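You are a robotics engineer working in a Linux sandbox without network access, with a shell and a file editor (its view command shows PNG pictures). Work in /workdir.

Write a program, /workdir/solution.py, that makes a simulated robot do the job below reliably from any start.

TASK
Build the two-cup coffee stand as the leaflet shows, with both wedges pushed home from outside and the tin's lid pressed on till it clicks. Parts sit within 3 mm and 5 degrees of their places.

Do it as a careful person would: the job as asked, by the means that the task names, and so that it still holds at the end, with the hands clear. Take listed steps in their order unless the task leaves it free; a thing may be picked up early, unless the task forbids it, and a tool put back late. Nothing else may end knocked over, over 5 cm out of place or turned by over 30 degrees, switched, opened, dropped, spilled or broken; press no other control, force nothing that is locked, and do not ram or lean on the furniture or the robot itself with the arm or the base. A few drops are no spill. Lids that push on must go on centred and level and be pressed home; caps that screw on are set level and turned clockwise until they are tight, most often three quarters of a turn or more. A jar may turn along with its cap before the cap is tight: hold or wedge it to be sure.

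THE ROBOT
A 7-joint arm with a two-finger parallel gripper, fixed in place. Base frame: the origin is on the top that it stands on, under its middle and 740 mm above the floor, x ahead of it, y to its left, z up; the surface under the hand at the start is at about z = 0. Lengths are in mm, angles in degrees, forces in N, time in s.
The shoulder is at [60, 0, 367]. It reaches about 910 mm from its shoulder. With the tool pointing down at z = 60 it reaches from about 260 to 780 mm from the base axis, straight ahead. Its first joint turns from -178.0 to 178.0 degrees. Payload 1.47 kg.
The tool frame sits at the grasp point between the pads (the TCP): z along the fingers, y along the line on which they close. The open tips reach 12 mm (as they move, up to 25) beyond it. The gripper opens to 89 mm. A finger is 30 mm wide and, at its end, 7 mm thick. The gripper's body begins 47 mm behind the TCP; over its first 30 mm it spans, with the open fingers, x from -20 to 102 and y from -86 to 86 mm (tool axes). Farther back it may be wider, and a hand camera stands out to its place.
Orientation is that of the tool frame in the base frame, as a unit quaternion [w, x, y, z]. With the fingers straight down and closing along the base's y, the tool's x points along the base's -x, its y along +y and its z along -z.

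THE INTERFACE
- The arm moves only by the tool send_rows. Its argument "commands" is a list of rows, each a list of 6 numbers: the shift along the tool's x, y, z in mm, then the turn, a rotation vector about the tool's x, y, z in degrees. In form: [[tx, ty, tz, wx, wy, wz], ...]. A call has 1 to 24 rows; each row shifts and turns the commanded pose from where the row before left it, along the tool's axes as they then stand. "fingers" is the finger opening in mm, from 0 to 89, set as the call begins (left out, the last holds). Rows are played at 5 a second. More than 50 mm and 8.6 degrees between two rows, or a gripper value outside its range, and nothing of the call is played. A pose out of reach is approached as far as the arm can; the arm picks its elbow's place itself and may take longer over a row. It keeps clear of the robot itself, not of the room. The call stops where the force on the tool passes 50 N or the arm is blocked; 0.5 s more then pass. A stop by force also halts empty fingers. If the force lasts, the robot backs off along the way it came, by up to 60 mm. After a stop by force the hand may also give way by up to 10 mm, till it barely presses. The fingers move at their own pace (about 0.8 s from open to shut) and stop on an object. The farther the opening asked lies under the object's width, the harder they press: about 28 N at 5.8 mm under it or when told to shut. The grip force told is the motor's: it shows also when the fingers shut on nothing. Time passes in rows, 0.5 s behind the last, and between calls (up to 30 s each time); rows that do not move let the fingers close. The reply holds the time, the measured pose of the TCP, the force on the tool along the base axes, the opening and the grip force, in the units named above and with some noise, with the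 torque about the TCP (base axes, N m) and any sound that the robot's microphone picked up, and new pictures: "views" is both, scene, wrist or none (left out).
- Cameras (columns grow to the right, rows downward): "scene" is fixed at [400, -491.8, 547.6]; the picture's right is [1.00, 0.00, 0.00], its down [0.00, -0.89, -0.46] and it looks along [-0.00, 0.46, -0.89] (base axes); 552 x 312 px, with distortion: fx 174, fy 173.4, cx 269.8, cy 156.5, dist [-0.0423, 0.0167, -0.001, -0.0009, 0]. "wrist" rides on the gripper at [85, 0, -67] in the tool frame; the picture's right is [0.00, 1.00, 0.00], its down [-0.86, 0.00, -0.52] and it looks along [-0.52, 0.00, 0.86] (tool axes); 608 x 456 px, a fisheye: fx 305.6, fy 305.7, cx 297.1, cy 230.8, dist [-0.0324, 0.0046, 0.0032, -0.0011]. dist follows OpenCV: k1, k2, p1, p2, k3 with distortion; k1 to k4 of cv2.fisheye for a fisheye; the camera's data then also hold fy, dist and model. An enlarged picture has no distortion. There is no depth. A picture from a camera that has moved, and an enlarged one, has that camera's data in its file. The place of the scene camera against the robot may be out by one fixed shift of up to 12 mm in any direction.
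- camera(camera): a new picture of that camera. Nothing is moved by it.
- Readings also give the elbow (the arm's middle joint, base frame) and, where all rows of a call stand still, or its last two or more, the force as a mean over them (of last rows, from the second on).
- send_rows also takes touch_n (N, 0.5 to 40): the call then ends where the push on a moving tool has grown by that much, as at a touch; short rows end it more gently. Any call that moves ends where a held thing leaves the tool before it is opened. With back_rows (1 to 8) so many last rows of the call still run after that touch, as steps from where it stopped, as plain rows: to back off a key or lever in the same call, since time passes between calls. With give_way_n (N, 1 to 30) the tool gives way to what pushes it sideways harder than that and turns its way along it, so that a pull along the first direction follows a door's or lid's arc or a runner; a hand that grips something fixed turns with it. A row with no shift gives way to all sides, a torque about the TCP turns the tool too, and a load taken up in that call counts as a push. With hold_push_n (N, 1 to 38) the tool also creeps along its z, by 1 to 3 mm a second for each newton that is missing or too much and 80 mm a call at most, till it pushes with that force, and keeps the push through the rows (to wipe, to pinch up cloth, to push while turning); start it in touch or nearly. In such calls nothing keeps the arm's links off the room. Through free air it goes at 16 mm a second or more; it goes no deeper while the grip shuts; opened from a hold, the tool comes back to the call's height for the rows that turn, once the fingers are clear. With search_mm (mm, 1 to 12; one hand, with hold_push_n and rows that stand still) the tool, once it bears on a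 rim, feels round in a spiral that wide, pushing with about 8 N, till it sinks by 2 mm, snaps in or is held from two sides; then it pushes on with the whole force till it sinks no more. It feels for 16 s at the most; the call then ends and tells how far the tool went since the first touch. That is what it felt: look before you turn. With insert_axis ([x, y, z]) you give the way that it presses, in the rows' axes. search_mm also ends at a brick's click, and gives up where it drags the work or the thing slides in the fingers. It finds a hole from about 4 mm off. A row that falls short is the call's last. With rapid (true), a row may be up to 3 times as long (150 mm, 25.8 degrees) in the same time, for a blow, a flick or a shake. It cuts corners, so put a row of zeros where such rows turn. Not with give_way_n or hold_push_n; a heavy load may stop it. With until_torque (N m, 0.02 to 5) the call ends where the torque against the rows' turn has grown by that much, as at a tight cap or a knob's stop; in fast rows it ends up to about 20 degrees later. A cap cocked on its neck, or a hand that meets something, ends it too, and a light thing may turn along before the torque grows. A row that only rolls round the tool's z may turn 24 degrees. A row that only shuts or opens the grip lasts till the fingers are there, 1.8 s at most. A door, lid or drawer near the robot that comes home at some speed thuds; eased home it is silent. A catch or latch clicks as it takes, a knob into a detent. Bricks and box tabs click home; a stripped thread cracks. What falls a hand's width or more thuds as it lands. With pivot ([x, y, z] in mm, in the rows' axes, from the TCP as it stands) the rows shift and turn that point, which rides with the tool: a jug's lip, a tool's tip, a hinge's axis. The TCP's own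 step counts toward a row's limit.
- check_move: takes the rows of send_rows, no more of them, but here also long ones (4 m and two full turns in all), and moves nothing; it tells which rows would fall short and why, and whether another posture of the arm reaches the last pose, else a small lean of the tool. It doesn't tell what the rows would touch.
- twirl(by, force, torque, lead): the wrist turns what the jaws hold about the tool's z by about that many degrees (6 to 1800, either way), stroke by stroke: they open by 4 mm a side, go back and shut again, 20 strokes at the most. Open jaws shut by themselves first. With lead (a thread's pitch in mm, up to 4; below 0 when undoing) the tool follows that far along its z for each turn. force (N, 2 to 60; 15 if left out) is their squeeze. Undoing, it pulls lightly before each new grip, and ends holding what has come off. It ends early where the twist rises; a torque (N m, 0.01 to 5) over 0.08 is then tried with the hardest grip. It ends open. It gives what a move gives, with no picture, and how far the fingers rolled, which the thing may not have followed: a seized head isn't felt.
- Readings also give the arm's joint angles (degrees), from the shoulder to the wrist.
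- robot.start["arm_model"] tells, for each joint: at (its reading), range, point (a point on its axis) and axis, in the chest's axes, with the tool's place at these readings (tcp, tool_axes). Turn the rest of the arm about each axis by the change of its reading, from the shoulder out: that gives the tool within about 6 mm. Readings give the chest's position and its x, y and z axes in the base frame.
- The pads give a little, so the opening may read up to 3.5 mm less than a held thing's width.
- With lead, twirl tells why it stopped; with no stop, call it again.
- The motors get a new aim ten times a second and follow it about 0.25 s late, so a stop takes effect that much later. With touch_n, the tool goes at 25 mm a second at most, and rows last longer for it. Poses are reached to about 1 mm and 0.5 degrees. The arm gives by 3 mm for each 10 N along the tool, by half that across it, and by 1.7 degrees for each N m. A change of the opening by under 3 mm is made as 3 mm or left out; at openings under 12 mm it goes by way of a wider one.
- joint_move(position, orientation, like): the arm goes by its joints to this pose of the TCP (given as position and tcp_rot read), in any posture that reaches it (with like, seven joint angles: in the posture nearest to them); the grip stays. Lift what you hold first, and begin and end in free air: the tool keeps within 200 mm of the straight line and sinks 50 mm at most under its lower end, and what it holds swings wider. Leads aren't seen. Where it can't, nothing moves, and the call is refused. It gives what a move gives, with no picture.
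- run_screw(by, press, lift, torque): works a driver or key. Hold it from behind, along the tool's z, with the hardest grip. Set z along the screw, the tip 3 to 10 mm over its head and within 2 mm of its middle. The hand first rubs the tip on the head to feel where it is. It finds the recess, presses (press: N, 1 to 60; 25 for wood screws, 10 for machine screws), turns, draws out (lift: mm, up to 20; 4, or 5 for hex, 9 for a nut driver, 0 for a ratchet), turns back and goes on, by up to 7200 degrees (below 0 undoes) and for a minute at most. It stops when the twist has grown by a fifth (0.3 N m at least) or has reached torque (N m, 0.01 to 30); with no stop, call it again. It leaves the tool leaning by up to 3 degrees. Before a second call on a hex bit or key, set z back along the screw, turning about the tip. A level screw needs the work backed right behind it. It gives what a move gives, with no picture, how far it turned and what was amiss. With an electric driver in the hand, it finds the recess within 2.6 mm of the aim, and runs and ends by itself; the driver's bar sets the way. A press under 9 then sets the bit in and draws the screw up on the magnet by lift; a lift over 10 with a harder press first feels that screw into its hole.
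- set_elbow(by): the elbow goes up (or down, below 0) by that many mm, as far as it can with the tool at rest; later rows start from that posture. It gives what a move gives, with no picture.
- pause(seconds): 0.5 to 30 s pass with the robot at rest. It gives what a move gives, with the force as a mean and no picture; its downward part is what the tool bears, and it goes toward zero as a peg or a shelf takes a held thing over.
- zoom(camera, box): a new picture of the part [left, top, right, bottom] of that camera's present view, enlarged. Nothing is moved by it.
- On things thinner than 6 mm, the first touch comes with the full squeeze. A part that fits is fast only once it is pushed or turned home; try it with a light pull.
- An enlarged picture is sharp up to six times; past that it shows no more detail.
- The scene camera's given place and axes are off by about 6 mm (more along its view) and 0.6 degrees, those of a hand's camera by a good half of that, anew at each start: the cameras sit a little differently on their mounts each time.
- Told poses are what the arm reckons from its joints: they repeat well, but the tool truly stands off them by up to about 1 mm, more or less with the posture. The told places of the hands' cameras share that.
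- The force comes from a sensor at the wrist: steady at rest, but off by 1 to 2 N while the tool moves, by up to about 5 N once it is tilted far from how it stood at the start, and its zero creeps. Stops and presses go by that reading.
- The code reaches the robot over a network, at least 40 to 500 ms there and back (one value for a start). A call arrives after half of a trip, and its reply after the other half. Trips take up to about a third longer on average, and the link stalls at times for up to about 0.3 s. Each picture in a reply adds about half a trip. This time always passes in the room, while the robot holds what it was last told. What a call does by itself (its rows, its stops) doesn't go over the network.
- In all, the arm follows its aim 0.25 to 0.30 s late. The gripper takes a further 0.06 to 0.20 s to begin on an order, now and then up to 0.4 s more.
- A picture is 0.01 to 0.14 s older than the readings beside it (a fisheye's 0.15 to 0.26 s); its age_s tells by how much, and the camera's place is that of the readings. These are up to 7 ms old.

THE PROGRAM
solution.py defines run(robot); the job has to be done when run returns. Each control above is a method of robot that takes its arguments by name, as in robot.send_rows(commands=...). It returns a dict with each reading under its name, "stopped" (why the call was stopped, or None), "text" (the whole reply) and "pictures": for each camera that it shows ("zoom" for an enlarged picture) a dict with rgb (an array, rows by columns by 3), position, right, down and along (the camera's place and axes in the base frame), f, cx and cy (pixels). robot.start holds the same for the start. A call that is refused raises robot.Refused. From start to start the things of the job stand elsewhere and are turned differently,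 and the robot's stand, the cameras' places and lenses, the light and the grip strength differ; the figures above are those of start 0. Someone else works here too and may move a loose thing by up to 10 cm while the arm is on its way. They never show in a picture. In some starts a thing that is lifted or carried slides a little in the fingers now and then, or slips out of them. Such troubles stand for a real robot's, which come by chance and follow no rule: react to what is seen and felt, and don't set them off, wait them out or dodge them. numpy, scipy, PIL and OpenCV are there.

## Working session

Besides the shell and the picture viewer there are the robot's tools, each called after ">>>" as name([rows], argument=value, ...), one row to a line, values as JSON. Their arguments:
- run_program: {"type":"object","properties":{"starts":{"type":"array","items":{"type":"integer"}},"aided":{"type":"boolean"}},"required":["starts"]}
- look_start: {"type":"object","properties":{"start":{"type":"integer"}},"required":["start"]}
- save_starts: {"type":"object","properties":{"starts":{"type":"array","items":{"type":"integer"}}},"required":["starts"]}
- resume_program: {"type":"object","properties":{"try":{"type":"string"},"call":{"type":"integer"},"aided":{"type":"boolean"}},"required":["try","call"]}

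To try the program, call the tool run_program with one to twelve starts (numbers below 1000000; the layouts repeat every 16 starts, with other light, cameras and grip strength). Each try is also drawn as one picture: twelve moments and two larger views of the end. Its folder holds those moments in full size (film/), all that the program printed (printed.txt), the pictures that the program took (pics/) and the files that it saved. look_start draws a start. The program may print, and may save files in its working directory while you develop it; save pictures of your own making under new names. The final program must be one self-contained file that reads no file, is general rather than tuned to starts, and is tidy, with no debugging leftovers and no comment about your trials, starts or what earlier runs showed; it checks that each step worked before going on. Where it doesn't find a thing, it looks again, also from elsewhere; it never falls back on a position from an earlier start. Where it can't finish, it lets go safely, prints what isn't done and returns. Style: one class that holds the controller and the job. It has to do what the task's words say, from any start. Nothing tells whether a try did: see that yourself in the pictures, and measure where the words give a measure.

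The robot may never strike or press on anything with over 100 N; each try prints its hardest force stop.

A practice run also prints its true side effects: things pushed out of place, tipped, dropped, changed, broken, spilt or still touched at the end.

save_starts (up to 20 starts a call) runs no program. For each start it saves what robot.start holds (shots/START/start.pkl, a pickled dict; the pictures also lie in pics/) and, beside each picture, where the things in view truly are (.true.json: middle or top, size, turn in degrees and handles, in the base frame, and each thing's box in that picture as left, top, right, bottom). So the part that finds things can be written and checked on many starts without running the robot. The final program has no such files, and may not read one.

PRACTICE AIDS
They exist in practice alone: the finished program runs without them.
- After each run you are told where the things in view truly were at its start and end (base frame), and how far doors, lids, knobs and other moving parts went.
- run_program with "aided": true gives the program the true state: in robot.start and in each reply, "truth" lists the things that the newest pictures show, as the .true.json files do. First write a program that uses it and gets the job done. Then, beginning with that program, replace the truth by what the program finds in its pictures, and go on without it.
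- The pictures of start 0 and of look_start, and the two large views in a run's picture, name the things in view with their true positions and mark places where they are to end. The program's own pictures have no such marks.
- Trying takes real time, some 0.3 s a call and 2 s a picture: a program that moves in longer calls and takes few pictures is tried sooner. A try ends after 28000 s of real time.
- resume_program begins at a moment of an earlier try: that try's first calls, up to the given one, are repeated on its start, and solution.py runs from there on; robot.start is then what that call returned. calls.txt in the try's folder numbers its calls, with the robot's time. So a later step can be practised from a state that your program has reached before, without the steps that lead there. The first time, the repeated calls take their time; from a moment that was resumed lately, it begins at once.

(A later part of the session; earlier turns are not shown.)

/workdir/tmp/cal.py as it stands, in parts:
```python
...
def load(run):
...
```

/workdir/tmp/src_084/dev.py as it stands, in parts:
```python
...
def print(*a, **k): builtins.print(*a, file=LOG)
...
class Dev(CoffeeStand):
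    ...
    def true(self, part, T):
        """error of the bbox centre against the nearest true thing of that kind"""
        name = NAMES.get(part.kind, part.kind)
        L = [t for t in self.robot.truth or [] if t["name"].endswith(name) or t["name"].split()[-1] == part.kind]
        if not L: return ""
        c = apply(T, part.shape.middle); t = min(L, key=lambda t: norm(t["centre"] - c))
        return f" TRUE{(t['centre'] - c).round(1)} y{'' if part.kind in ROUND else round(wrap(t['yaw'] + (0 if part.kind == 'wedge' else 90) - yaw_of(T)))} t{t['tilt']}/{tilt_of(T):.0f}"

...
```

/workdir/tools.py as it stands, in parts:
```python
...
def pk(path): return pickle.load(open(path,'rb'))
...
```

>>> run_program(starts=[96,97,98,99,100,102,103,104,105,106,107,108])

```text
start 96: the program ran to its end; ended at 1290 s after 823 calls; force stops 0; side effects: none; picture: runs/084_start96/film.png
truly, at the start (base frame, mm): drip dish middle [319.0, -499.0, 8.0], turned -92.0 degrees; enamel cup middle [89.0, -437.0, 29.0], turned -98.0 degrees; stand upright middle [440.0, 195.0, 116.0], turned -90.0 degrees; locking wedge middle [166.0, -117.0, 12.0], turned -71.0 degrees; brass collar middle [174.0, -677.0, 11.0], turned -53.0 degrees; flannel coffee sock middle [433.0, -542.0, 72.0], turned -90.0 degrees; drip dish middle [320.0, -595.0, 8.0], turned -90.0 degrees; enamel cup middle [221.0, -531.0, 29.0], turned -107.0 degrees; stand upright middle [440.0, 130.0, 116.0], turned -90.0 degrees; locking wedge middle [204.0, -253.0, 12.0], turned 97.0 degrees; brass collar middle [359.0, -718.0, 11.0], turned -63.0 degrees; flannel coffee sock middle [433.0, -628.0, 72.0], turned -90.0 degrees; name rail middle [375.0, 95.0, 36.0], turned -90.0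 degrees; stand top board middle [226.0, 75.0, 7.0], turned -103.0 degrees; painted crest middle [445.0, 55.0, 42.0], turned -90.0 degrees; wooden coffee scoop middle [448.0, -17.0, 62.0], turned -90.0 degrees
truly, at the end (base frame, mm): stand upright middle [337.0, -115.0, 120.0], turned -90.0 degrees; locking wedge middle [328.0, -116.0, 215.0], turned -90.0 degrees; brass collar middle [297.0, -170.0, 200.0], turned 68.0 degrees; flannel coffee sock middle [271.0, -171.0, 173.0], turned -90.0 degrees; drip dish middle [298.0, -261.0, 32.0], turned -32.0 degrees; enamel cup middle [286.0, -259.0, 57.0], turned -90.0 degrees; stand upright middle [337.0, -315.0, 120.0], turned -91.0 degrees; locking wedge middle [328.0, -314.0, 215.0], turned 89.0 degrees; brass collar middle [297.0, -260.0, 200.0], turned -75.0 degrees; flannel coffee sock middle [270.0, -260.0, 173.0], turned -90.0 degrees; name rail middle [353.0, -215.0, 164.0], turned -90.0 degrees; stand top board middle [312.0, -215.0, 195.0], turned -90.0 degrees; painted crest middle [350.0, -215.0, 220.0], turned -90.0 degrees; wooden coffee scoop middle [358.0, -376.0, 66.0], turned -90.0 degrees; small coffee tin middle [291.0, -377.0, 51.0], turned -75.0 degrees; coffee tin lid middle [291.0, -377.0, 90.0], turned -143.0 degrees
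Trying again, since the lid slipped out of the fingers.
Trying again, since the collar slipped out of the fingers.

start 97: the program ran to its end; ended at 1388 s after 940 calls; force stops 0; side effects: none; picture: runs/084_start97/film.png
truly, at the start (base frame, mm): drip dish middle [321.0, -502.0, 8.0], turned -84.0 degrees; enamel cup middle [95.0, -457.0, 29.0], turned -95.0 degrees; stand upright middle [440.0, 195.0, 116.0], turned -90.0 degrees; locking wedge middle [150.0, -154.0, 12.0], turned -82.0 degrees; brass collar middle [113.0, -679.0, 11.0], turned -62.0 degrees; flannel coffee sock middle [433.0, -542.0, 72.0], turned -90.0 degrees; drip dish middle [324.0, -641.0, 8.0], turned -82.0 degrees; enamel cup middle [222.0, -508.0, 29.0], turned -97.0 degrees; stand upright middle [440.0, 130.0, 116.0], turned -90.0 degrees; locking wedge middle [196.0, -317.0, 12.0], turned 74.0 degrees; brass collar middle [225.0, -610.0, 11.0], turned -79.0 degrees; flannel coffee sock middle [433.0, -628.0, 72.0], turned -90.0 degrees; name rail middle [375.0, 95.0, 36.0], turned -90.0 degrees; stand top board middle [200.0, 83.0, 7.0], turned -81.0 degrees; painted crest middle [445.0, 55.0, 42.0], turned -90.0 degrees; wooden coffee scoop middle [448.0, -17.0, 62.0], turned -90.0 degrees
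truly, at the end (base frame, mm): stand upright middle [337.0, -115.0, 120.0], turned -90.0 degrees; locking wedge middle [328.0, -116.0, 215.0], turned -90.0 degrees; brass collar middle [297.0, -261.0, 200.0], turned -61.0 degrees; flannel coffee sock middle [271.0, -170.0, 173.0], turned -90.0 degrees; drip dish middle [298.0, -260.0, 32.0], turned 40.0 degrees; enamel cup middle [285.0, -260.0, 57.0], turned -90.0 degrees; stand upright middle [337.0, -315.0, 120.0], turned -90.0 degrees; locking wedge middle [328.0, -315.0, 215.0], turned 90.0 degrees; brass collar middle [297.0, -170.0, 200.0], turned 7.0 degrees; flannel coffee sock middle [271.0, -261.0, 173.0], turned -90.0 degrees; stand top board middle [312.0, -215.0, 195.0], turned -90.0 degrees; painted crest middle [351.0, -216.0, 220.0], turned -90.0 degrees; wooden coffee scoop middle [358.0, -376.0, 66.0], turned -90.0 degrees; small coffee tin middle [291.0, -377.0, 51.0], turned -92.0 degrees; coffee tin lid middle [291.0, -377.0, 90.0], turned -60.0 degrees; coffee stand base middle [315.0, -250.0, 14.0], turned -90.0 degrees
Trying again, since the upright does not go in.

start 98: the program ran to its end; ended at 1378 s after 949 calls; force stops 0; side effects: none; picture: runs/084_start98/film.png
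truly, at the start (base frame, mm): drip dish middle [294.0, -504.0, 8.0], turned -81.0 degrees; enamel cup middle [82.0, -439.0, 29.0], turned -86.0 degrees; stand upright middle [440.0, 195.0, 116.0], turned -90.0 degrees; locking wedge middle [88.0, -182.0, 12.0], turned -57.0 degrees; brass collar middle [157.0, -723.0, 11.0], turned -81.0 degrees; flannel coffee sock middle [434.0, -542.0, 72.0], turned -90.0 degrees; drip dish middle [300.0, -629.0, 8.0], turned -81.0 degrees; enamel cup middle [142.0, -593.0, 29.0], turned -113.0 degrees; stand upright middle [440.0, 130.0, 116.0], turned -90.0 degrees; locking wedge middle [200.0, -306.0, 12.0], turned 86.0 degrees; brass collar middle [270.0, -722.0, 11.0], turned -87.0 degrees; flannel coffee sock middle [434.0, -628.0, 72.0], turned -90.0 degrees; name rail middle [375.0, 95.0, 36.0], turned -90.0 degrees; stand top board middle [206.0, 71.0, 7.0], turned -92.0 degrees; painted crest middle [445.0, 55.0, 42.0], turned -90.0 degrees; wooden coffee scoop middle [448.0, -17.0, 62.0], turned -90.0 degrees
truly, at the end (base frame, mm): drip dish middle [297.0, -170.0, 32.0], turned -81.0 degrees; enamel cup middle [285.0, -171.0, 57.0], turned -91.0 degrees; stand upright middle [337.0, -115.0, 120.0], turned -90.0 degrees; locking wedge middle [328.0, -314.0, 215.0], turned 90.0 degrees; brass collar middle [297.0, -260.0, 200.0], turned 30.0 degrees; flannel coffee sock middle [271.0, -170.0, 173.0], turned -90.0 degrees; drip dish middle [298.0, -260.0, 32.0], turned -54.0 degrees; enamel cup middle [286.0, -260.0, 57.0], turned -87.0 degrees; stand upright middle [337.0, -315.0, 120.0], turned -90.0 degrees; locking wedge middle [328.0, -115.0, 215.0], turned -90.0 degrees; brass collar middle [298.0, -170.0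, 200.0], turned -58.0 degrees; flannel coffee sock middle [270.0, -260.0, 173.0], turned -90.0 degrees; name rail middle [353.0, -215.0, 164.0], turned -90.0 degrees; stand top board middle [313.0, -215.0, 195.0], turned -90.0 degrees; painted crest middle [351.0, -215.0, 220.0], turned -90.0 degrees; wooden coffee scoop middle [358.0, -376.0, 66.0], turned -91.0 degrees
Trying again, since the collar slipped out of the fingers.

start 99: the program ran to its end; ended at 1556 s after 950 calls; force stops 0; side effects: none; picture: runs/084_start99/film.png
truly, at the start (base frame, mm): drip dish middle [300.0, -479.0, 8.0], turned -98.0 degrees; enamel cup middle [88.0, -462.0, 29.0], turned -67.0 degrees; stand upright middle [440.0, 195.0, 116.0], turned -90.0 degrees; locking wedge middle [123.0, -173.0, 12.0], turned -68.0 degrees; brass collar middle [233.0, -695.0, 11.0], turned -86.0 degrees; flannel coffee sock middle [434.0, -542.0, 72.0], turned -90.0 degrees; drip dish middle [252.0, -589.0, 8.0], turned -106.0 degrees; enamel cup middle [121.0, -567.0, 29.0], turned -98.0 degrees; stand upright middle [440.0, 130.0, 116.0], turned -90.0 degrees; locking wedge middle [186.0, -195.0, 12.0], turned 61.0 degrees; brass collar middle [375.0, -719.0, 11.0], turned -104.0 degrees; flannel coffee sock middle [434.0, -628.0, 72.0], turned -90.0 degrees; name rail middle [375.0, 95.0, 36.0], turned -90.0 degrees; stand top board middle [234.0, 112.0, 7.0], turned -105.0 degrees; painted crest middle [445.0, 55.0, 42.0], turned -90.0 degrees; wooden coffee scoop middle [448.0, -17.0, 62.0], turned -90.0 degrees
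truly, at the end (base frame, mm): stand upright middle [337.0, -115.0, 120.0], turned -90.0 degrees; locking wedge middle [328.0, -115.0, 215.0], turned -90.0 degrees; brass collar middle [297.0, -170.0, 200.0], turned -31.0 degrees; flannel coffee sock middle [270.0, -170.0, 173.0], turned -90.0 degrees; stand upright middle [337.0, -315.0, 120.0], turned -90.0 degrees; locking wedge middle [328.0, -314.0, 215.0], turned 90.0 degrees; brass collar middle [297.0, -259.0, 200.0], turned -137.0 degrees; flannel coffee sock middle [270.0, -260.0, 173.0], turned -90.0 degrees; stand top board middle [313.0, -215.0, 195.0], turned -90.0 degrees; painted crest middle [352.0, -215.0, 220.0], turned -90.0 degrees; wooden coffee scoop middle [358.0, -376.0, 66.0], turned -90.0 degrees; small coffee tin middle [292.0, -377.0, 51.0], turned -98.0 degrees; coffee tin lid middle [292.0, -377.0, 90.0], turned -84.0 degrees; coffee stand base middle [315.0, -250.0, 14.0], turned -90.0 degrees
Trying again, since the rail slipped out of the fingers.
Trying again, since the collar slipped out of the fingers.

start 100: the program ran to its end; ended at 1532 s after 920 calls; force stops 0; side effects: none; picture: runs/084_start100/film.png
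truly, at the start (base frame, mm): drip dish middle [292.0, -509.0, 8.0], turned -89.0 degrees; enamel cup middle [161.0, -476.0, 29.0], turned -110.0 degrees; stand upright middle [440.0, 195.0, 116.0], turned -90.0 degrees; locking wedge middle [131.0, -173.0, 12.0], turned -73.0 degrees; brass collar middle [214.0, -725.0, 11.0], turned -113.0 degrees; flannel coffee sock middle [433.0, -542.0, 72.0], turned -90.0 degrees; drip dish middle [307.0, -600.0, 8.0], turned -97.0 degrees; enamel cup middle [180.0, -594.0, 29.0], turned -81.0 degrees; stand upright middle [440.0, 130.0, 116.0], turned -90.0 degrees; locking wedge middle [183.0, -182.0, 12.0], turned 108.0 degrees; brass collar middle [312.0, -721.0, 11.0], turned -102.0 degrees; flannel coffee sock middle [433.0, -628.0, 72.0], turned -90.0 degrees; name rail middle [375.0, 95.0, 36.0], turned -90.0 degrees; stand top board middle [241.0, 97.0, 7.0], turned -86.0 degrees; painted crest middle [445.0, 55.0, 42.0], turned -90.0 degrees; wooden coffee scoop middle [448.0, -17.0, 62.0], turned -90.0 degrees
truly, at the end (base frame, mm): stand upright middle [337.0, -115.0, 120.0], turned -90.0 degrees; locking wedge middle [328.0, -115.0, 215.0], turned -90.0 degrees; brass collar middle [298.0, -261.0, 200.0], turned -1.0 degrees; flannel coffee sock middle [271.0, -170.0, 173.0], turned -90.0 degrees; drip dish middle [298.0, -261.0, 32.0], turned -91.0 degrees; enamel cup middle [286.0, -260.0, 57.0], turned -90.0 degrees; stand upright middle [337.0, -315.0, 120.0], turned -90.0 degrees; locking wedge middle [328.0, -315.0, 215.0], turned 90.0 degrees; brass collar middle [298.0, -171.0, 200.0], turned 14.0 degrees; flannel coffee sock middle [271.0, -261.0, 173.0], turned -90.0 degrees; name rail middle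 [354.0, -215.0, 164.0], turned -90.0 degrees; stand top board middle [313.0, -215.0, 195.0], turned -90.0 degrees; painted crest middle [351.0, -216.0, 220.0], turned -90.0 degrees; wooden coffee scoop middle [362.0, -376.0, 66.0], turned -90.0 degrees; small coffee tin middle [291.0, -377.0, 51.0], turned -89.0 degrees; coffee tin lid middle [291.0, -377.0, 90.0], turned -117.0 degrees
Trying again, since the tin does not go home.

start 102: the program ran to its end; ended at 1419 s after 843 calls; force stops 0; side effects: none; picture: runs/084_start102/film.png
truly, at the start (base frame, mm): drip dish middle [288.0, -476.0, 8.0], turned -95.0 degrees; enamel cup middle [179.0, -472.0, 29.0], turned -117.0 degrees; stand upright middle [440.0, 195.0, 116.0], turned -90.0 degrees; locking wedge middle [212.0, -118.0, 12.0], turned -92.0 degrees; brass collar middle [221.0, -719.0, 11.0], turned -117.0 degrees; flannel coffee sock middle [434.0, -542.0, 72.0], turned -90.0 degrees; drip dish middle [266.0, -607.0, 8.0], turned -76.0 degrees; enamel cup middle [163.0, -602.0, 29.0], turned -73.0 degrees; stand upright middle [440.0, 130.0, 116.0], turned -90.0 degrees; locking wedge middle [136.0, -248.0, 12.0], turned 98.0 degrees; brass collar middle [312.0, -712.0, 11.0], turned -81.0 degrees; flannel coffee sock middle [434.0, -628.0, 72.0], turned -90.0 degrees; name rail middle [375.0, 95.0, 36.0], turned -90.0 degrees; stand top board middle [217.0, 67.0, 7.0], turned -84.0 degrees; painted crest middle [445.0, 55.0, 42.0], turned -90.0 degrees; wooden coffee scoop middle [448.0, -17.0, 62.0], turned -90.0 degrees
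truly, at the end (base frame, mm): stand upright middle [337.0, -115.0, 120.0], turned -90.0 degrees; locking wedge middle [328.0, -116.0, 215.0], turned -90.0 degrees; brass collar middle [298.0, -260.0, 200.0], turned -61.0 degrees; flannel coffee sock middle [270.0, -170.0, 173.0], turned -90.0 degrees; stand upright middle [337.0, -315.0, 120.0], turned -91.0 degrees; locking wedge middle [328.0, -314.0, 215.0], turned 89.0 degrees; brass collar middle [297.0, -170.0, 200.0], turned -46.0 degrees; flannel coffee sock middle [271.0, -260.0, 173.0], turned -90.0 degrees; stand top board middle [313.0, -215.0, 195.0], turned -90.0 degrees; painted crest middle [351.0, -215.0, 220.0], turned -90.0 degrees; wooden coffee scoop middle [357.0, -377.0, 66.0], turned -90.0 degrees; small coffee tin middle [292.0, -377.0, 51.0], turned -97.0 degrees; coffee tin lid middle [292.0, -377.0, 90.0], turned -58.0 degrees; coffee stand base middle [315.0, -250.0, 14.0], turned -90.0 degrees
Trying again, since the dish slipped out of the fingers.

start 103: the program ran to its end; ended at 1276 s after 817 calls; force stops 0; side effects: none; picture: runs/084_start103/film.png
truly, at the start (base frame, mm): drip dish middle [317.0, -505.0, 8.0], turned -87.0 degrees; enamel cup middle [171.0, -470.0, 29.0], turned -78.0 degrees; stand upright middle [440.0, 195.0, 116.0], turned -90.0 degrees; locking wedge middle [158.0, -212.0, 12.0], turned -89.0 degrees; brass collar middle [226.0, -627.0, 11.0], turned -115.0 degrees; flannel coffee sock middle [433.0, -542.0, 72.0], turned -90.0 degrees; drip dish middle [322.0, -629.0, 8.0], turned -82.0 degrees; enamel cup middle [122.0, -613.0, 29.0], turned -84.0 degrees; stand upright middle [440.0, 130.0, 116.0], turned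 -90.0 degrees; locking wedge middle [188.0, -171.0, 12.0], turned 90.0 degrees; brass collar middle [309.0, -738.0, 11.0], turned -63.0 degrees; flannel coffee sock middle [433.0, -628.0, 72.0], turned -90.0 degrees; name rail middle [375.0, 95.0, 36.0], turned -90.0 degrees; stand top board middle [220.0, 80.0, 7.0], turned -107.0 degrees; painted crest middle [445.0, 55.0, 42.0], turned -90.0 degrees; wooden coffee scoop middle [448.0, -17.0, 62.0], turned -90.0 degrees
truly, at the end (base frame, mm): stand upright middle [337.0, -115.0, 120.0], turned -90.0 degrees; locking wedge middle [328.0, -115.0, 215.0], turned -90.0 degrees; brass collar middle [297.0, -169.0, 200.0], turned 2.0 degrees; flannel coffee sock middle [270.0, -169.0, 173.0], turned -90.0 degrees; drip dish middle [298.0, -260.0, 32.0], turned -51.0 degrees; enamel cup middle [286.0, -260.0, 57.0], turned -90.0 degrees; stand upright middle [337.0, -315.0, 120.0], turned -90.0 degrees; locking wedge middle [328.0, -314.0, 215.0], turned 90.0 degrees; brass collar middle [297.0, -260.0, 200.0], turned 56.0 degrees; flannel coffee sock middle [270.0, -260.0, 173.0], turned -90.0 degrees; name rail middle [353.0, -215.0, 164.0], turned -90.0 degrees; stand top board middle [312.0, -215.0, 195.0], turned -90.0 degrees; painted crest middle [351.0, -215.0, 220.0], turned -90.0 degrees; wooden coffee scoop middle [357.0, -376.0, 66.0], turned -90.0 degrees; small coffee tin middle [291.0, -375.0, 51.0], turned -96.0 degrees; coffee tin lid middle [291.0, -375.0, 90.0], turned -102.0 degrees

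start 104: the program ran to its end; ended at 1350 s after 824 calls; force stops 0; side effects: none; picture: runs/084_start104/film.png
truly, at the start (base frame, mm): drip dish middle [291.0, -500.0, 8.0], turned -86.0 degrees; enamel cup middle [141.0, -500.0, 29.0], turned -102.0 degrees; stand upright middle [440.0, 195.0, 116.0], turned -90.0 degrees; locking wedge middle [189.0, -60.0, 12.0], turned -67.0 degrees; brass collar middle [203.0, -713.0, 11.0], turned -114.0 degrees; flannel coffee sock middle [433.0, -542.0, 72.0], turned -90.0 degrees; drip dish middle [317.0, -592.0, 8.0], turned -86.0 degrees; enamel cup middle [127.0, -603.0, 29.0], turned -98.0 degrees; stand upright middle [440.0, 130.0, 116.0], turned -90.0 degrees; locking wedge middle [192.0, -181.0, 12.0], turned 76.0 degrees; brass collar middle [323.0, -685.0, 11.0], turned -112.0 degrees; flannel coffee sock middle [433.0, -628.0, 72.0], turned -90.0 degrees; name rail middle [375.0, 95.0, 36.0], turned -90.0 degrees; stand top board middle [255.0, 139.0, 7.0], turned -100.0 degrees; painted crest middle [445.0, 55.0, 42.0], turned -90.0 degrees; wooden coffee scoop middle [448.0, -17.0, 62.0], turned -90.0 degrees
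truly, at the end (base frame, mm): stand upright middle [337.0, -115.0, 120.0], turned -90.0 degrees; locking wedge middle [328.0, -314.0, 215.0], turned 90.0 degrees; brass collar middle [297.0, -261.0, 200.0], turned -27.0 degrees; flannel coffee sock middle [270.0, -171.0, 173.0], turned -90.0 degrees; stand upright middle [337.0, -315.0, 120.0], turned -90.0 degrees; locking wedge middle [328.0, -116.0, 215.0], turned -90.0 degrees; brass collar middle [297.0, -171.0, 200.0], turned 7.0 degrees; flannel coffee sock middle [270.0, -262.0, 173.0], turned -90.0 degrees; stand top board middle [312.0, -215.0, 195.0], turned -90.0 degrees; painted crest middle [351.0, -216.0, 220.0], turned -90.0 degrees; wooden coffee scoop middle [357.0, -376.0, 66.0], turned -90.0 degrees; small coffee tin middle [291.0, -377.0, 51.0], turned -68.0 degrees; coffee tin lid middle [291.0, -377.0, 90.0], turned -91.0 degrees; coffee stand base middle [315.0, -250.0, 14.0], turned -90.0 degrees

start 105: the program ran to its end; ended at 1272 s after 814 calls; force stops 0; side effects: none; picture: runs/084_start105/film.png
truly, at the start (base frame, mm): drip dish middle [327.0, -492.0, 8.0], turned -86.0 degrees; enamel cup middle [109.0, -482.0, 29.0], turned -58.0 degrees; stand upright middle [440.0, 195.0, 116.0], turned -90.0 degrees; locking wedge middle [197.0, -127.0, 12.0], turned -120.0 degrees; brass collar middle [214.0, -732.0, 11.0], turned -74.0 degrees; flannel coffee sock middle [433.0, -542.0, 72.0], turned -90.0 degrees; drip dish middle [302.0, -595.0, 8.0], turned -59.0 degrees; enamel cup middle [161.0, -575.0, 29.0], turned -85.0 degrees; stand upright middle [440.0, 130.0, 116.0], turned -90.0 degrees; locking wedge middle [188.0, -285.0, 12.0],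 turned 89.0 degrees; brass collar middle [321.0, -719.0, 11.0], turned -97.0 degrees; flannel coffee sock middle [433.0, -628.0, 72.0], turned -90.0 degrees; name rail middle [375.0, 95.0, 36.0], turned -90.0 degrees; stand top board middle [220.0, 111.0, 7.0], turned -72.0 degrees; painted crest middle [445.0, 55.0, 42.0], turned -90.0 degrees; wooden coffee scoop middle [448.0, -17.0, 62.0], turned -90.0 degrees
truly, at the end (base frame, mm): stand upright middle [337.0, -115.0, 120.0], turned -90.0 degrees; locking wedge middle [328.0, -115.0, 215.0], turned -90.0 degrees; brass collar middle [296.0, -260.0, 200.0], turned -52.0 degrees; flannel coffee sock middle [270.0, -171.0, 173.0], turned -90.0 degrees; stand upright middle [337.0, -315.0, 120.0], turned -90.0 degrees; locking wedge middle [328.0, -314.0, 215.0], turned 90.0 degrees; brass collar middle [297.0, -170.0, 200.0], turned -42.0 degrees; flannel coffee sock middle [269.0, -261.0, 173.0], turned -90.0 degrees; stand top board middle [312.0, -215.0, 195.0], turned -90.0 degrees; painted crest middle [351.0, -215.0, 220.0], turned -90.0 degrees; wooden coffee scoop middle [357.0, -376.0, 66.0], turned -90.0 degrees; small coffee tin middle [291.0, -377.0, 51.0], turned -112.0 degrees; coffee tin lid middle [291.0, -377.0, 90.0], turned -37.0 degrees; coffee stand base middle [315.0, -250.0, 14.0], turned -90.0 degrees

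start 106: the program ran to its end; ended at 1796 s after 979 calls; force stops 0; side effects: none; picture: runs/084_start106/film.png
truly, at the start (base frame, mm): drip dish middle [293.0, -472.0, 8.0], turned -100.0 degrees; enamel cup middle [169.0, -500.0, 29.0], turned -80.0 degrees; stand upright middle [440.0, 195.0, 116.0], turned -90.0 degrees; locking wedge middle [132.0, -154.0, 12.0], turned -68.0 degrees; brass collar middle [184.0, -715.0, 11.0], turned -68.0 degrees; flannel coffee sock middle [433.0, -542.0, 72.0], turned -90.0 degrees; drip dish middle [286.0, -611.0, 8.0], turned -87.0 degrees; enamel cup middle [126.0, -614.0, 29.0], turned -60.0 degrees; stand upright middle [440.0, 130.0, 116.0], turned -90.0 degrees; locking wedge middle [203.0, -187.0, 12.0], turned 73.0 degrees; brass collar middle [353.0, -721.0, 11.0], turned -104.0 degrees; flannel coffee sock middle [433.0, -628.0, 72.0], turned -90.0 degrees; name rail middle [375.0, 95.0, 36.0], turned -90.0 degrees; stand top board middle [250.0, 107.0, 7.0], turned -79.0 degrees; painted crest middle [445.0, 55.0, 42.0], turned -90.0 degrees; wooden coffee scoop middle [448.0, -17.0, 62.0], turned -90.0 degrees
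truly, at the end (base frame, mm): stand upright middle [337.0, -115.0, 120.0], turned -90.0 degrees; locking wedge middle [328.0, -314.0, 215.0], turned 90.0 degrees; brass collar middle [297.0, -260.0, 200.0], turned -34.0 degrees; flannel coffee sock middle [269.0, -169.0, 173.0], turned -90.0 degrees; stand upright middle [337.0, -315.0, 120.0], turned -90.0 degrees; locking wedge middle [328.0, -116.0, 215.0], turned -90.0 degrees; brass collar middle [296.0, -169.0, 200.0], turned -135.0 degrees; flannel coffee sock middle [271.0, -260.0, 173.0], turned -90.0 degrees; stand top board middle [312.0, -214.0, 195.0], turned -90.0 degrees; painted crest middle [351.0, -215.0, 220.0], turned -90.0 degrees; wooden coffee scoop middle [357.0, -376.0, 66.0], turned -90.0 degrees; small coffee tin middle [291.0, -377.0, 51.0], turned -112.0 degrees; coffee tin lid middle [291.0, -377.0, 90.0], turned -109.0 degrees; coffee stand base middle [315.0, -250.0, 14.0], turned -90.0 degrees
Trying again, since the wedge slipped out of the fingers.
Trying again, since the cup slipped out of the fingers.
Trying again, since the board slipped out of the fingers.
Trying again, since the collar slipped out of the fingers.

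start 107: the program ran to its end; ended at 1415 s after 821 calls; force stops 0; side effects: none; picture: runs/084_start107/film.png
truly, at the start (base frame, mm): drip dish middle [299.0, -488.0, 8.0], turned -70.0 degrees; enamel cup middle [168.0, -510.0, 29.0], turned -67.0 degrees; stand upright middle [440.0, 195.0, 116.0], turned -90.0 degrees; locking wedge middle [143.0, -185.0, 12.0], turned -66.0 degrees; brass collar middle [161.0, -698.0, 11.0], turned -104.0 degrees; flannel coffee sock middle [433.0, -542.0, 72.0], turned -90.0 degrees; drip dish middle [279.0, -605.0, 8.0], turned -84.0 degrees; enamel cup middle [173.0, -605.0, 29.0], turned -110.0 degrees; stand upright middle [440.0, 130.0, 116.0], turned -90.0 degrees; locking wedge middle [205.0, -206.0, 12.0], turned 88.0 degrees; brass collar middle [311.0, -707.0, 11.0], turned -97.0 degrees; flannel coffee sock middle [433.0, -628.0, 72.0], turned -90.0 degrees; name rail middle [375.0, 95.0, 36.0], turned -90.0 degrees; stand top board middle [247.0, 101.0, 7.0], turned -83.0 degrees; painted crest middle [445.0, 55.0, 42.0], turned -90.0 degrees; wooden coffee scoop middle [448.0, -17.0, 62.0], turned -90.0 degrees
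truly, at the end (base frame, mm): drip dish middle [297.0, -169.0, 32.0], turned -41.0 degrees; enamel cup middle [287.0, -170.0, 57.0], turned -89.0 degrees; stand upright middle [337.0, -115.0, 120.0], turned -90.0 degrees; locking wedge middle [328.0, -314.0, 215.0], turned 90.0 degrees; brass collar middle [298.0, -261.0, 200.0], turned -16.0 degrees; flannel coffee sock middle [269.0, -170.0, 173.0], turned -90.0 degrees; drip dish middle [297.0, -261.0, 32.0], turned -89.0 degrees; enamel cup middle [286.0, -260.0, 57.0], turned -90.0 degrees; stand upright middle [337.0, -315.0, 120.0], turned -90.0 degrees; locking wedge middle [328.0, -115.0, 215.0], turned -90.0 degrees; brass collar middle [297.0, -171.0, 200.0], turned 21.0 degrees; flannel coffee sock middle [272.0, -261.0, 173.0], turned -90.0 degrees; name rail middle [353.0, -215.0, 164.0], turned -90.0 degrees; stand top board middle [312.0, -215.0, 195.0], turned -90.0 degrees; painted crest middle [350.0, -216.0, 220.0], turned -90.0 degrees; wooden coffee scoop middle [358.0, -376.0, 66.0], turned -90.0 degrees

start 108: the program ran to its end; ended at 1420 s after 881 calls; force stops 0; side effects: none; picture: runs/084_start108/film.png
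truly, at the start (base frame, mm): drip dish middle [322.0, -479.0, 8.0], turned -87.0 degrees; enamel cup middle [193.0, -511.0, 29.0], turned -76.0 degrees; stand upright middle [440.0, 195.0, 116.0], turned -90.0 degrees; locking wedge middle [117.0, -148.0, 12.0], turned -112.0 degrees; brass collar middle [104.0, -691.0, 11.0], turned -70.0 degrees; flannel coffee sock middle [433.0, -542.0, 72.0], turned -90.0 degrees; drip dish middle [295.0, -574.0, 8.0], turned -100.0 degrees; enamel cup middle [148.0, -596.0, 29.0], turned -89.0 degrees; stand upright middle [440.0, 130.0, 116.0], turned -90.0 degrees; locking wedge middle [183.0, -200.0, 12.0], turned 107.0 degrees; brass collar middle [251.0, -705.0, 11.0], turned -112.0 degrees; flannel coffee sock middle [433.0, -628.0, 72.0], turned -90.0 degrees; name rail middle [375.0, 95.0, 36.0], turned -90.0 degrees; stand top board middle [219.0, 123.0, 7.0], turned -108.0 degrees; painted crest middle [445.0, 55.0, 42.0], turned -90.0 degrees; wooden coffee scoop middle [448.0, -17.0, 62.0], turned -90.0 degrees
truly, at the end (base frame, mm): stand upright middle [337.0, -115.0, 120.0], turned -90.0 degrees; locking wedge middle [328.0, -116.0, 215.0], turned -90.0 degrees; brass collar middle [297.0, -260.0, 200.0], turned -43.0 degrees; flannel coffee sock middle [269.0, -170.0, 173.0], turned -90.0 degrees; drip dish middle [297.0, -260.0, 32.0], turned -71.0 degrees; enamel cup middle [286.0, -261.0, 57.0], turned -90.0 degrees; stand upright middle [337.0, -315.0, 120.0], turned -90.0 degrees; locking wedge middle [328.0, -314.0, 215.0], turned 90.0 degrees; brass collar middle [297.0, -170.0, 200.0], turned -56.0 degrees; flannel coffee sock middle [271.0, -260.0, 173.0], turned -90.0 degrees; name rail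 middle [353.0, -215.0, 164.0], turned -90.0 degrees; stand top board middle [312.0, -215.0, 195.0], turned -90.0 degrees; painted crest middle [351.0, -215.0, 220.0], turned -90.0 degrees; wooden coffee scoop middle [357.0, -377.0, 66.0], turned -90.0 degrees; small coffee tin middle [291.0, -377.0, 51.0], turned -94.0 degrees; coffee tin lid middle [291.0, -377.0, 90.0], turned -86.0 degrees
```

View /workdir/runs/084_start100/film.png

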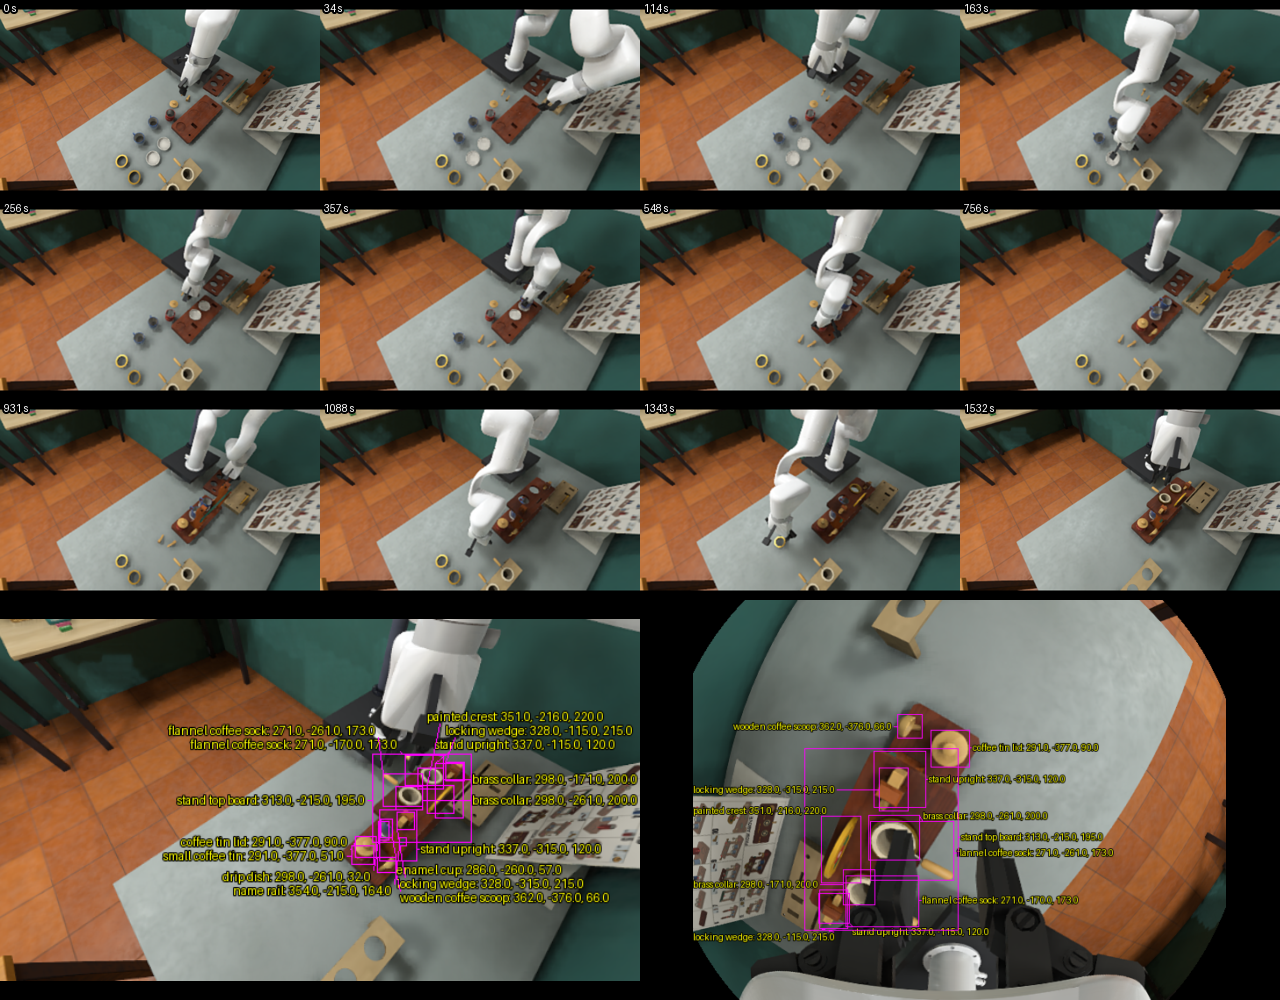

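```bash
cd /workdir; cat tmp/fin.py; ls runs/084_start100; ls runs/084_start100/film; ls runs/084_start100/pics | tail -14; grep -h "SEATED scoop" runs/0[5-7]*/log.txt | sed 's/  */ /g' | cut -c1-110 | tail -40
```

```text
import cv2,glob,sys
sys.path.insert(0,'/workdir')
from tools import montage
run=sys.argv[1]; spans=eval(sys.argv[2])
L=[l.split() for l in open(f'runs/{run}/calls.txt')]
L=[l for l in L if l[3] in ('zoom','camera')]
F=sorted([f for f in glob.glob(f'runs/{run}/pics/*.png') if '/000_' not in f],key=lambda f:int(f.split('/')[-1].split('_')[0]))
print(len(L),len(F))
ims=[]
for l,f in zip(L,F):
    if any(a<float(l[1])<b for a,b in spans):
        im=cv2.resize(cv2.imread(f),(500,500)); im=(255*(im/255.)**0.7).astype('uint8'); cv2.putText(im,f'{l[0]} {l[1]} {f.split("/")[-1][:4]}',(5,30),0,1,(0,255,255),2); ims.append(im[...,::-1])
montage(ims,int(sys.argv[3]),'tmp/a.png',float(sys.argv[4]))
calls.txt
film
film.png
pics
printed.txt
solution.py
00_0s.png
01_34s.png
02_114s.png
03_163s.png
04_256s.png
05_357s.png
06_548s.png
07_756s.png
08_931s.png
09_1088s.png
10_1343s.png
11_1532s.png
960_zoom.json
960_zoom.png
967_zoom.json
967_zoom.png
971_zoom.json
971_zoom.png
974_zoom.json
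974_zoom.png
976_zoom.json
976_zoom.png
978_zoom.json
978_zoom.png
980_zoom.json
980_zoom.png
 SEATED scoop [ 0.4 -0.9 0.2 0.5 0.3 -1.9] nominal [ 0.41 -0.92 0.19] []
 SEATED scoop [ 0.4 0.4 -0.2 0.1 0.8 3.5] nominal [ 0.38 0.37 -0.18] []
 SEATED scoop [ 0.6 -1.4 0.3 2.5 0.6 -1.7] nominal [ 0.62 -1.44 0.27] []
 SEATED scoop [ 1.2 -1.4 0.3 -0.7 -0.6 -1.2] nominal [ 1.17 -1.45 0.32] []
 SEATED scoop [ 1.1 -0.9 -0.7 0.1 -4.2 -0.6] nominal [ 1.06 -0.86 -0.65] []
 SEATED scoop [ 1. -0.4 -0. 0.2 -0.5 -0.4] nominal [ 0.98 -0.36 -0.04] []
 SEATED scoop [ 1.2 -0.9 0.3 0. -1.2 -0.4] nominal [ 1.23 -0.93 0.3 ] []
 SEATED scoop [ 0.4 -1.2 0.1 -4.2 -3.1 -3.7] nominal [ 0.37 -1.18 0.08] []
 SEATED scoop [ 1.2 -0.6 0.1 0.5 -0.5 -2.3] nominal [ 1.25 -0.61 0.14] []
 SEATED scoop [-0.1 1.2 -0.6 0.7 1.7 1.1] nominal [ 1.09 -0.55 -0.57] []
 SEATED scoop [ 0.2 -2.7 0.2 -1.2 -0.2 -2.7] nominal [ 0.16 -2.65 0.25] []
 SEATED scoop [ 0. -0.3 0.2 -0.1 3.4 -0.2] nominal [ 0.03 -0.28 0.25] []
 SEATED scoop [ 0.5 -0.9 -0.1 -0.2 -0.5 -2.4] nominal [ 0.5 -0.86 -0.08] []
 SEATED scoop [ 1.3 -3.1 0.6 -1.4 -0.6 -1.3] nominal [ 1.35 -3.14 0.6 ] []
 SEATED scoop [ 1. -1.1 0.3 -0.3 -0.7 -0.5] nominal [ 0.97 -1.12 0.3 ] []
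 SEATED scoop [ 0.7 -0.7 -0. -0.1 -0.5 -3.6] nominal [ 0.68 -0.72 -0.05] []
 SEATED scoop [ 0.8 -0.8 -0. 0.4 -0.3 -3.8] nominal [ 0.76 -0.85 -0.02] []
 SEATED scoop [ 0. -1.8 0.1 -0.6 1.3 -3.4] nominal [ 0.04 -1.83 0.13] []
 SEATED scoop [ 1.1 -0.7 0.2 0.1 -0.7 -0.4] nominal [ 1.15 -0.73 0.19] []
 SEATED scoop [ 0.3 -1.3 0.1 -0.3 -0.2 -3.1] nominal [ 0.35 -1.32 0.07] []
 SEATED scoop [ 0.8 -1.2 0.3 -0.2 -0.9 -0.9] nominal [ 0.8 -1.17 0.29] []
 SEATED scoop [ 0.7 -2.9 0.4 -1.5 -0.6 -1.2] nominal [ 0.68 -2.85 0.43] []
 SEATED scoop [ 0.8 -1.5 0.2 -0.1 -0.2 -2.1] nominal [ 0.79 -1.54 0.18] []
 SEATED scoop [-0.2 -1.5 0.2 2.9 1.1 0.3] nominal [-0.22 -1.54 0.2 ] []
 SEATED scoop [-0.3 -3.2 0.3 -1.4 -0.2 -2.9] nominal [-0.28 -3.18 0.33] []
 SEATED scoop [-0.3 -2.8 0.3 -0.8 0.4 -3.5] nominal [-0.27 -2.79 0.33] []
 SEATED scoop [ 0.6 -1.3 0.2 -0.2 -0.4 -2.1] nominal [ 0.55 -1.26 0.24] []
 SEATED scoop [-0.3 -3.4 0.5 -2. 1. -3.5] nominal [-0.28 -3.4 0.47] []
 SEATED scoop [-0. -1.2 0. -0.3 -0. -3.3] nominal [-0.02 -1.19 0.01] []
 SEATED scoop [ 0.7 -0.6 0. -0.1 -0.2 -1.6] nominal [ 0.68 -0.62 0.05] []
 SEATED scoop [-0.6 -1.4 0.2 -1.3 3.2 -0.2] nominal [-0.61 -1.41 0.19] []
 SEATED scoop [ 0.2 -1.1 0.3 -0.7 -0.5 -0.9] nominal [ 0.19 -1.09 0.35] []
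 SEATED scoop [ 0.4 -1.4 0.3 -0.7 -0.5 -2. ] nominal [ 0.42 -1.43 0.28] []
 SEATED scoop [ 0.7 -0.9 0.3 -0. -0.8 -1.4] nominal [ 0.72 -0.89 0.32] []
 SEATED scoop [ 1.2 -2.5 0.2 -1.2 -0.7 -3.1] nominal [ 1.16 -2.47 0.23] []
 SEATED scoop [ 0.5 -3.1 0.3 -0.9 0.2 -3.4] nominal [ 0.54 -3.1 0.29] []
 SEATED scoop [ 0.4 -1.5 0.1 -1. 0.8 -3.7] nominal [ 0.37 -1.45 0.1 ] []
 SEATED scoop [ 0. -2. 0.4 -0.9 2.1 -4. ] nominal [ 0. -2.02 0.43] []
 SEATED scoop [ 1. -1.2 0.2 0.1 -0.1 -2. ] nominal [ 0.96 -1.24 0.19] []
 SEATED scoop [ 0.7 -2.6 0.4 -1. -0.2 -1.9] nominal [ 0.74 -2.63 0.41] []
```

```bash
cd /workdir; python - <<'E'
import json,glob,tools,re,os
d=json.load(open(sorted(glob.glob('shots/0/pics/*scene.true.json'))[0])); print(d.keys()); print([t for t in d['things'] if 'scoop' in t['name']])
print({k:v for k,v in json.load(open('start0/pics/000_scene.json')).items() if k not in ('position','right','down','along')})
for run in sorted(glob.glob('runs/077_*')+glob.glob('runs/051_*')+glob.glob('runs/050_*')+glob.glob('runs/07[345]_*')):
    out=[]
    for f in sorted(glob.glob(run+'/v*.pkl'))[40::3]:
        try: t=[t for t in tools.pk(f)['truth'] or [] if 'scoop' in t['name']]
        except Exception: continue
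        if t and abs(t[0]['centre'][0]-358)<9 and t[0]['centre'][2]<68:
            k=(t[0]['centre'][0],t[0]['centre'][1],t[0]['tilt'],t[0]['yaw'])
            if not out or out[-1][1]!=k: out.append((f[-7:-4],k))
    print(run[5:],' '.join(f"{a}:{k[0]:.0f},{k[1]:.0f},t{k[2]},y{k[3]:.0f}" for a,k in out)[:230])
E
grep -n -B1 -A3 '"scoop"' src/a_geometry.py | sed -n 1,60p | grep -A2 pinches; python tmp/fin.py 084_start100 "[(560,680),(1505,1522)]" 5 0.6
```

```text
dict_keys(['time_s', 'things'])
[{'name': 'wooden coffee scoop', 'centre': [448.0, -17.0, 62.0], 'size': [34.0, 17.0, 115.0], 'yaw': -90.0, 'tilt': 0, 'foot_top_z': [5.0, 120.0], 'box': [279, 88, 285, 110]}]
{'f': 174.0, 'cx': 269.8, 'cy': 156.5, 'fy': 173.4, 'dist': [-0.0423, 0.0167, -0.001, -0.0009, 0], 'model': 'radial', 'age_s': 0.078}
050_start20 104:358,-376,t0,y-90 110:358,-377,t0,y-90
050_start27 104:358,-375,t0,y-90 365:356,-378,t4,y-90 389:356,-378,t4,y-89 407:360,-375,t0,y-90
050_start29 086:358,-377,t1,y-90 092:357,-376,t0,y-90
050_start30 
050_start31 080:357,-376,t0,y-90
050_start40 080:365,-375,t2,y-89 086:364,-376,t1,y-89 098:363,-375,t0,y-89
051_start48 089:357,-376,t0,y-86 095:358,-379,t4,y-90 101:358,-376,t0,y-91
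051_start49 092:354,-376,t5,y-90 095:358,-376,t0,y-90
051_start50 101:357,-377,t1,y-90 107:358,-376,t0,y-90 386:355,-374,t5,y-108 413:358,-376,t0,y-91
051_start51 086:353,-380,t2,y155 092:357,-376,t0,y-90
051_start52 
051_start53 
073_start88 
074_start53 071:358,-279,t4,y-90 092:359,-279,t4,y-92
074_start88 071:358,-376,t0,y-90 077:357,-376,t0,y-90 143:357,-377,t0,y-90
075_start53 071:358,-276,t1,y-90 077:358,-276,t0,y-90
075_start88 107:359,-376,t1,y-90 113:357,-376,t0,y-90
077_start73 083:358,-375,t0,y-90 089:357,-375,t0,y-90 119:357,-376,t0,y-90 125:357,-375,t0,y-90 131:357,-376,t0,y-90
077_start88 086:360,-375,t3,y-90 092:358,-376,t1,y-90 098:358,-376,t0,y-90
077_start90 074:358,-376,t0,y-90
077_start91 083:357,-376,t0,y-90 089:358,-376,t0,y-90
077_start92 074:358,-376,t0,y-90
077_start93 080:358,-376,t1,y-90 083:359,-375,t1,y-90 089:360,-376,t2,y-90
077_start94 074:358,-377,t0,y-90 080:358,-376,t0,y-90
077_start95 089:358,-376,t0,y-90
422-    "tin": pinches((0, 0, 44), 54, (12,), AROUND),
423:    "scoop": (pinches((3.1, 0, 97), 16, (19,), (90, -90))
424-              + pinches((0, 0, 46), 10, (8, 4), AROUND, 30)
425-              + pinches([(0, 0, 66), (0, 0, 12)], 10, (4,), AROUND, 50, LEANS[:5])
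426-              + pinches((-1, 0, 98), 34, (8, 4), (0, 180), 50, LEANS[:5])),
177 177
```

View /workdir/tmp/a.png

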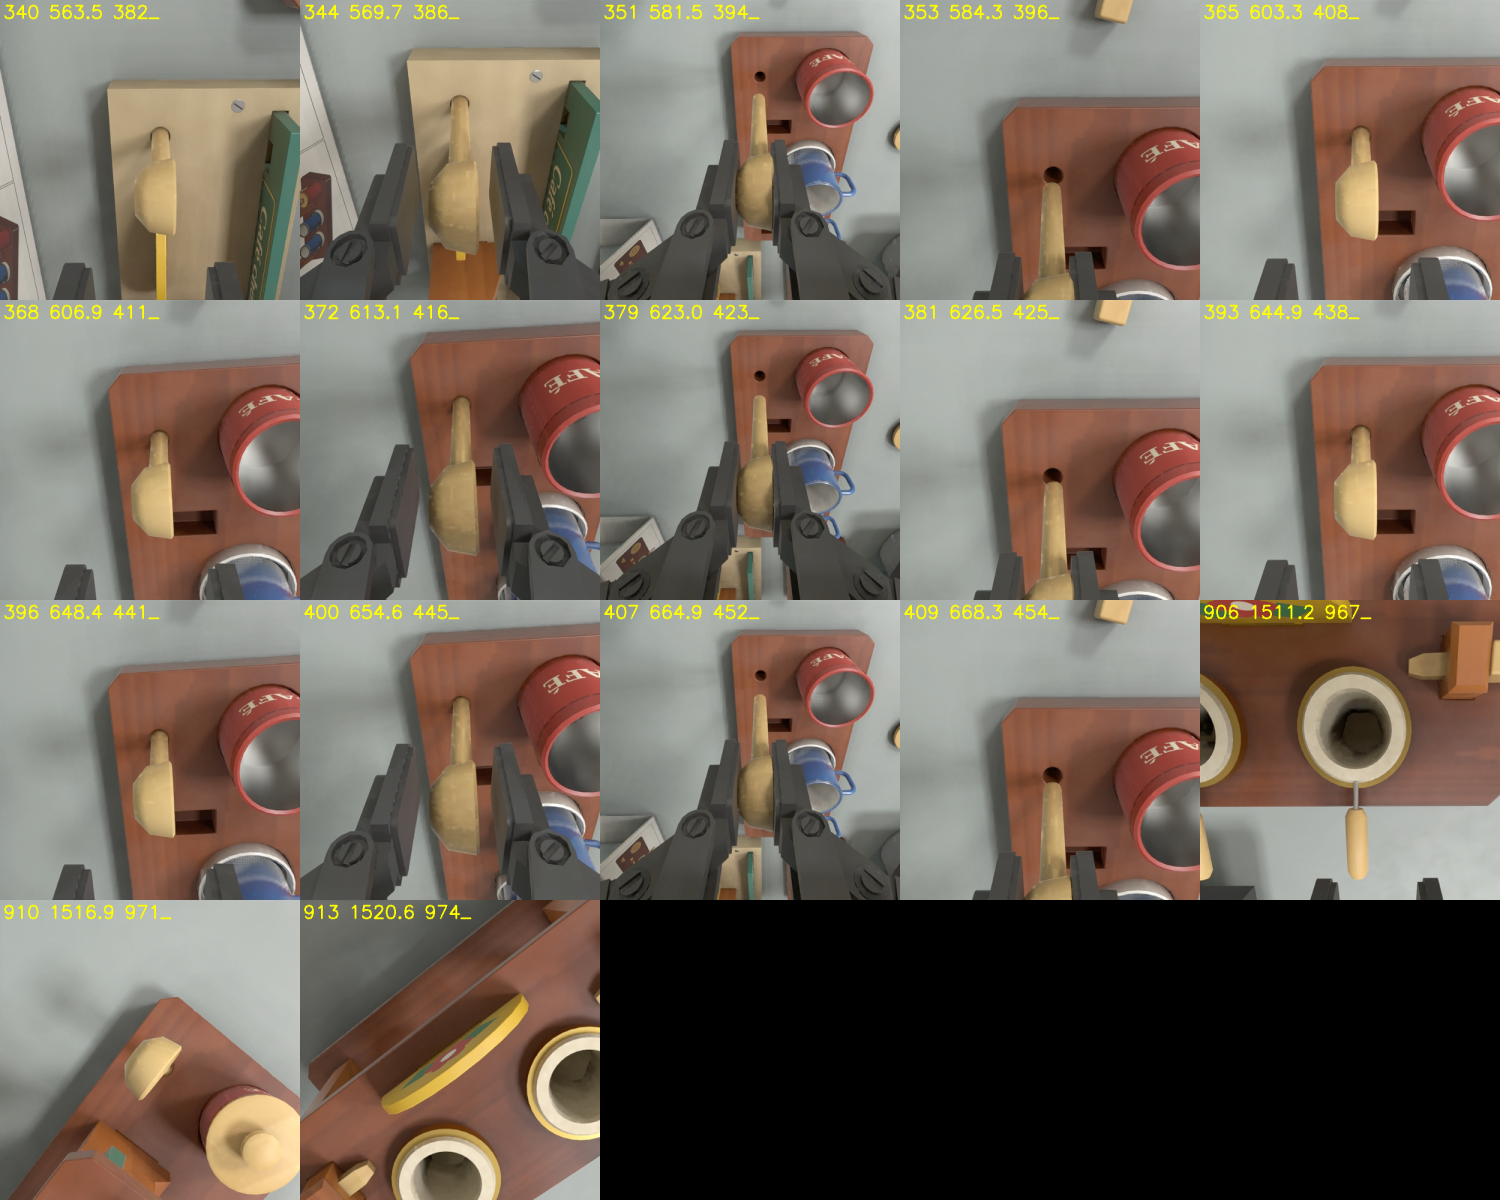

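```bash
cd /workdir; sed -n 405,425p runs/084_start100/calls.txt | tr '\n' ';'; cat > solution.py <<'E'
Z=[0.0]*6
def run(robot):
    def show(tag, r):
        print(tag, r["t"], r["position"], r["force"], r["gripper_width"], [(t["centre"], t["tilt"], t["yaw"]) for t in r["truth"] if "scoop" in t["name"]])
    show("start", dict(robot.start, truth=robot.camera(camera="scene")["truth"]))
    for i in range(3): show("wait", robot.pause(seconds=20))
E
for s in 96 97 98 99 100 102 103 104 105 106 107 108; do echo -n "$s: "; python - <<E
import json,glob,numpy as np
n=0
for f in sorted(glob.glob('runs/084_start$s/pics/*zoom.json')):
    d=json.load(open(f)); p=np.array(d['position'])
    if abs(p[0]-357)<12 and abs(abs(p[1]+376)-85)<12 and 195<p[2]<215: n+=1
print(n,end='; ')
E
done
```

```text
405 663.0 s joint_move;406 664.6 s send_rows;407 664.9 s zoom;408 668.0 s send_rows;409 668.3 s zoom;410 669.9 s send_rows;411 671.1 s send_rows;412 672.3 s send_rows;413 673.5 s send_rows;414 676.9 s send_rows;415 678.6 s send_rows;416 680.8 s send_rows;417 682.0 s send_rows;418 683.6 s send_rows;419 685.0 s send_rows;420 686.4 s send_rows;421 686.7 s zoom;422 689.1 s joint_move;423 689.4 s zoom;424 691.6 s send_rows;425 693.7 s joint_move;96: 0; 97: 1; 98: 2; 99: 2; 100: 2; 102: 0; 103: 0; 104: 0; 105: 0; 106: 1; 107: 0; 108: 0; 
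```

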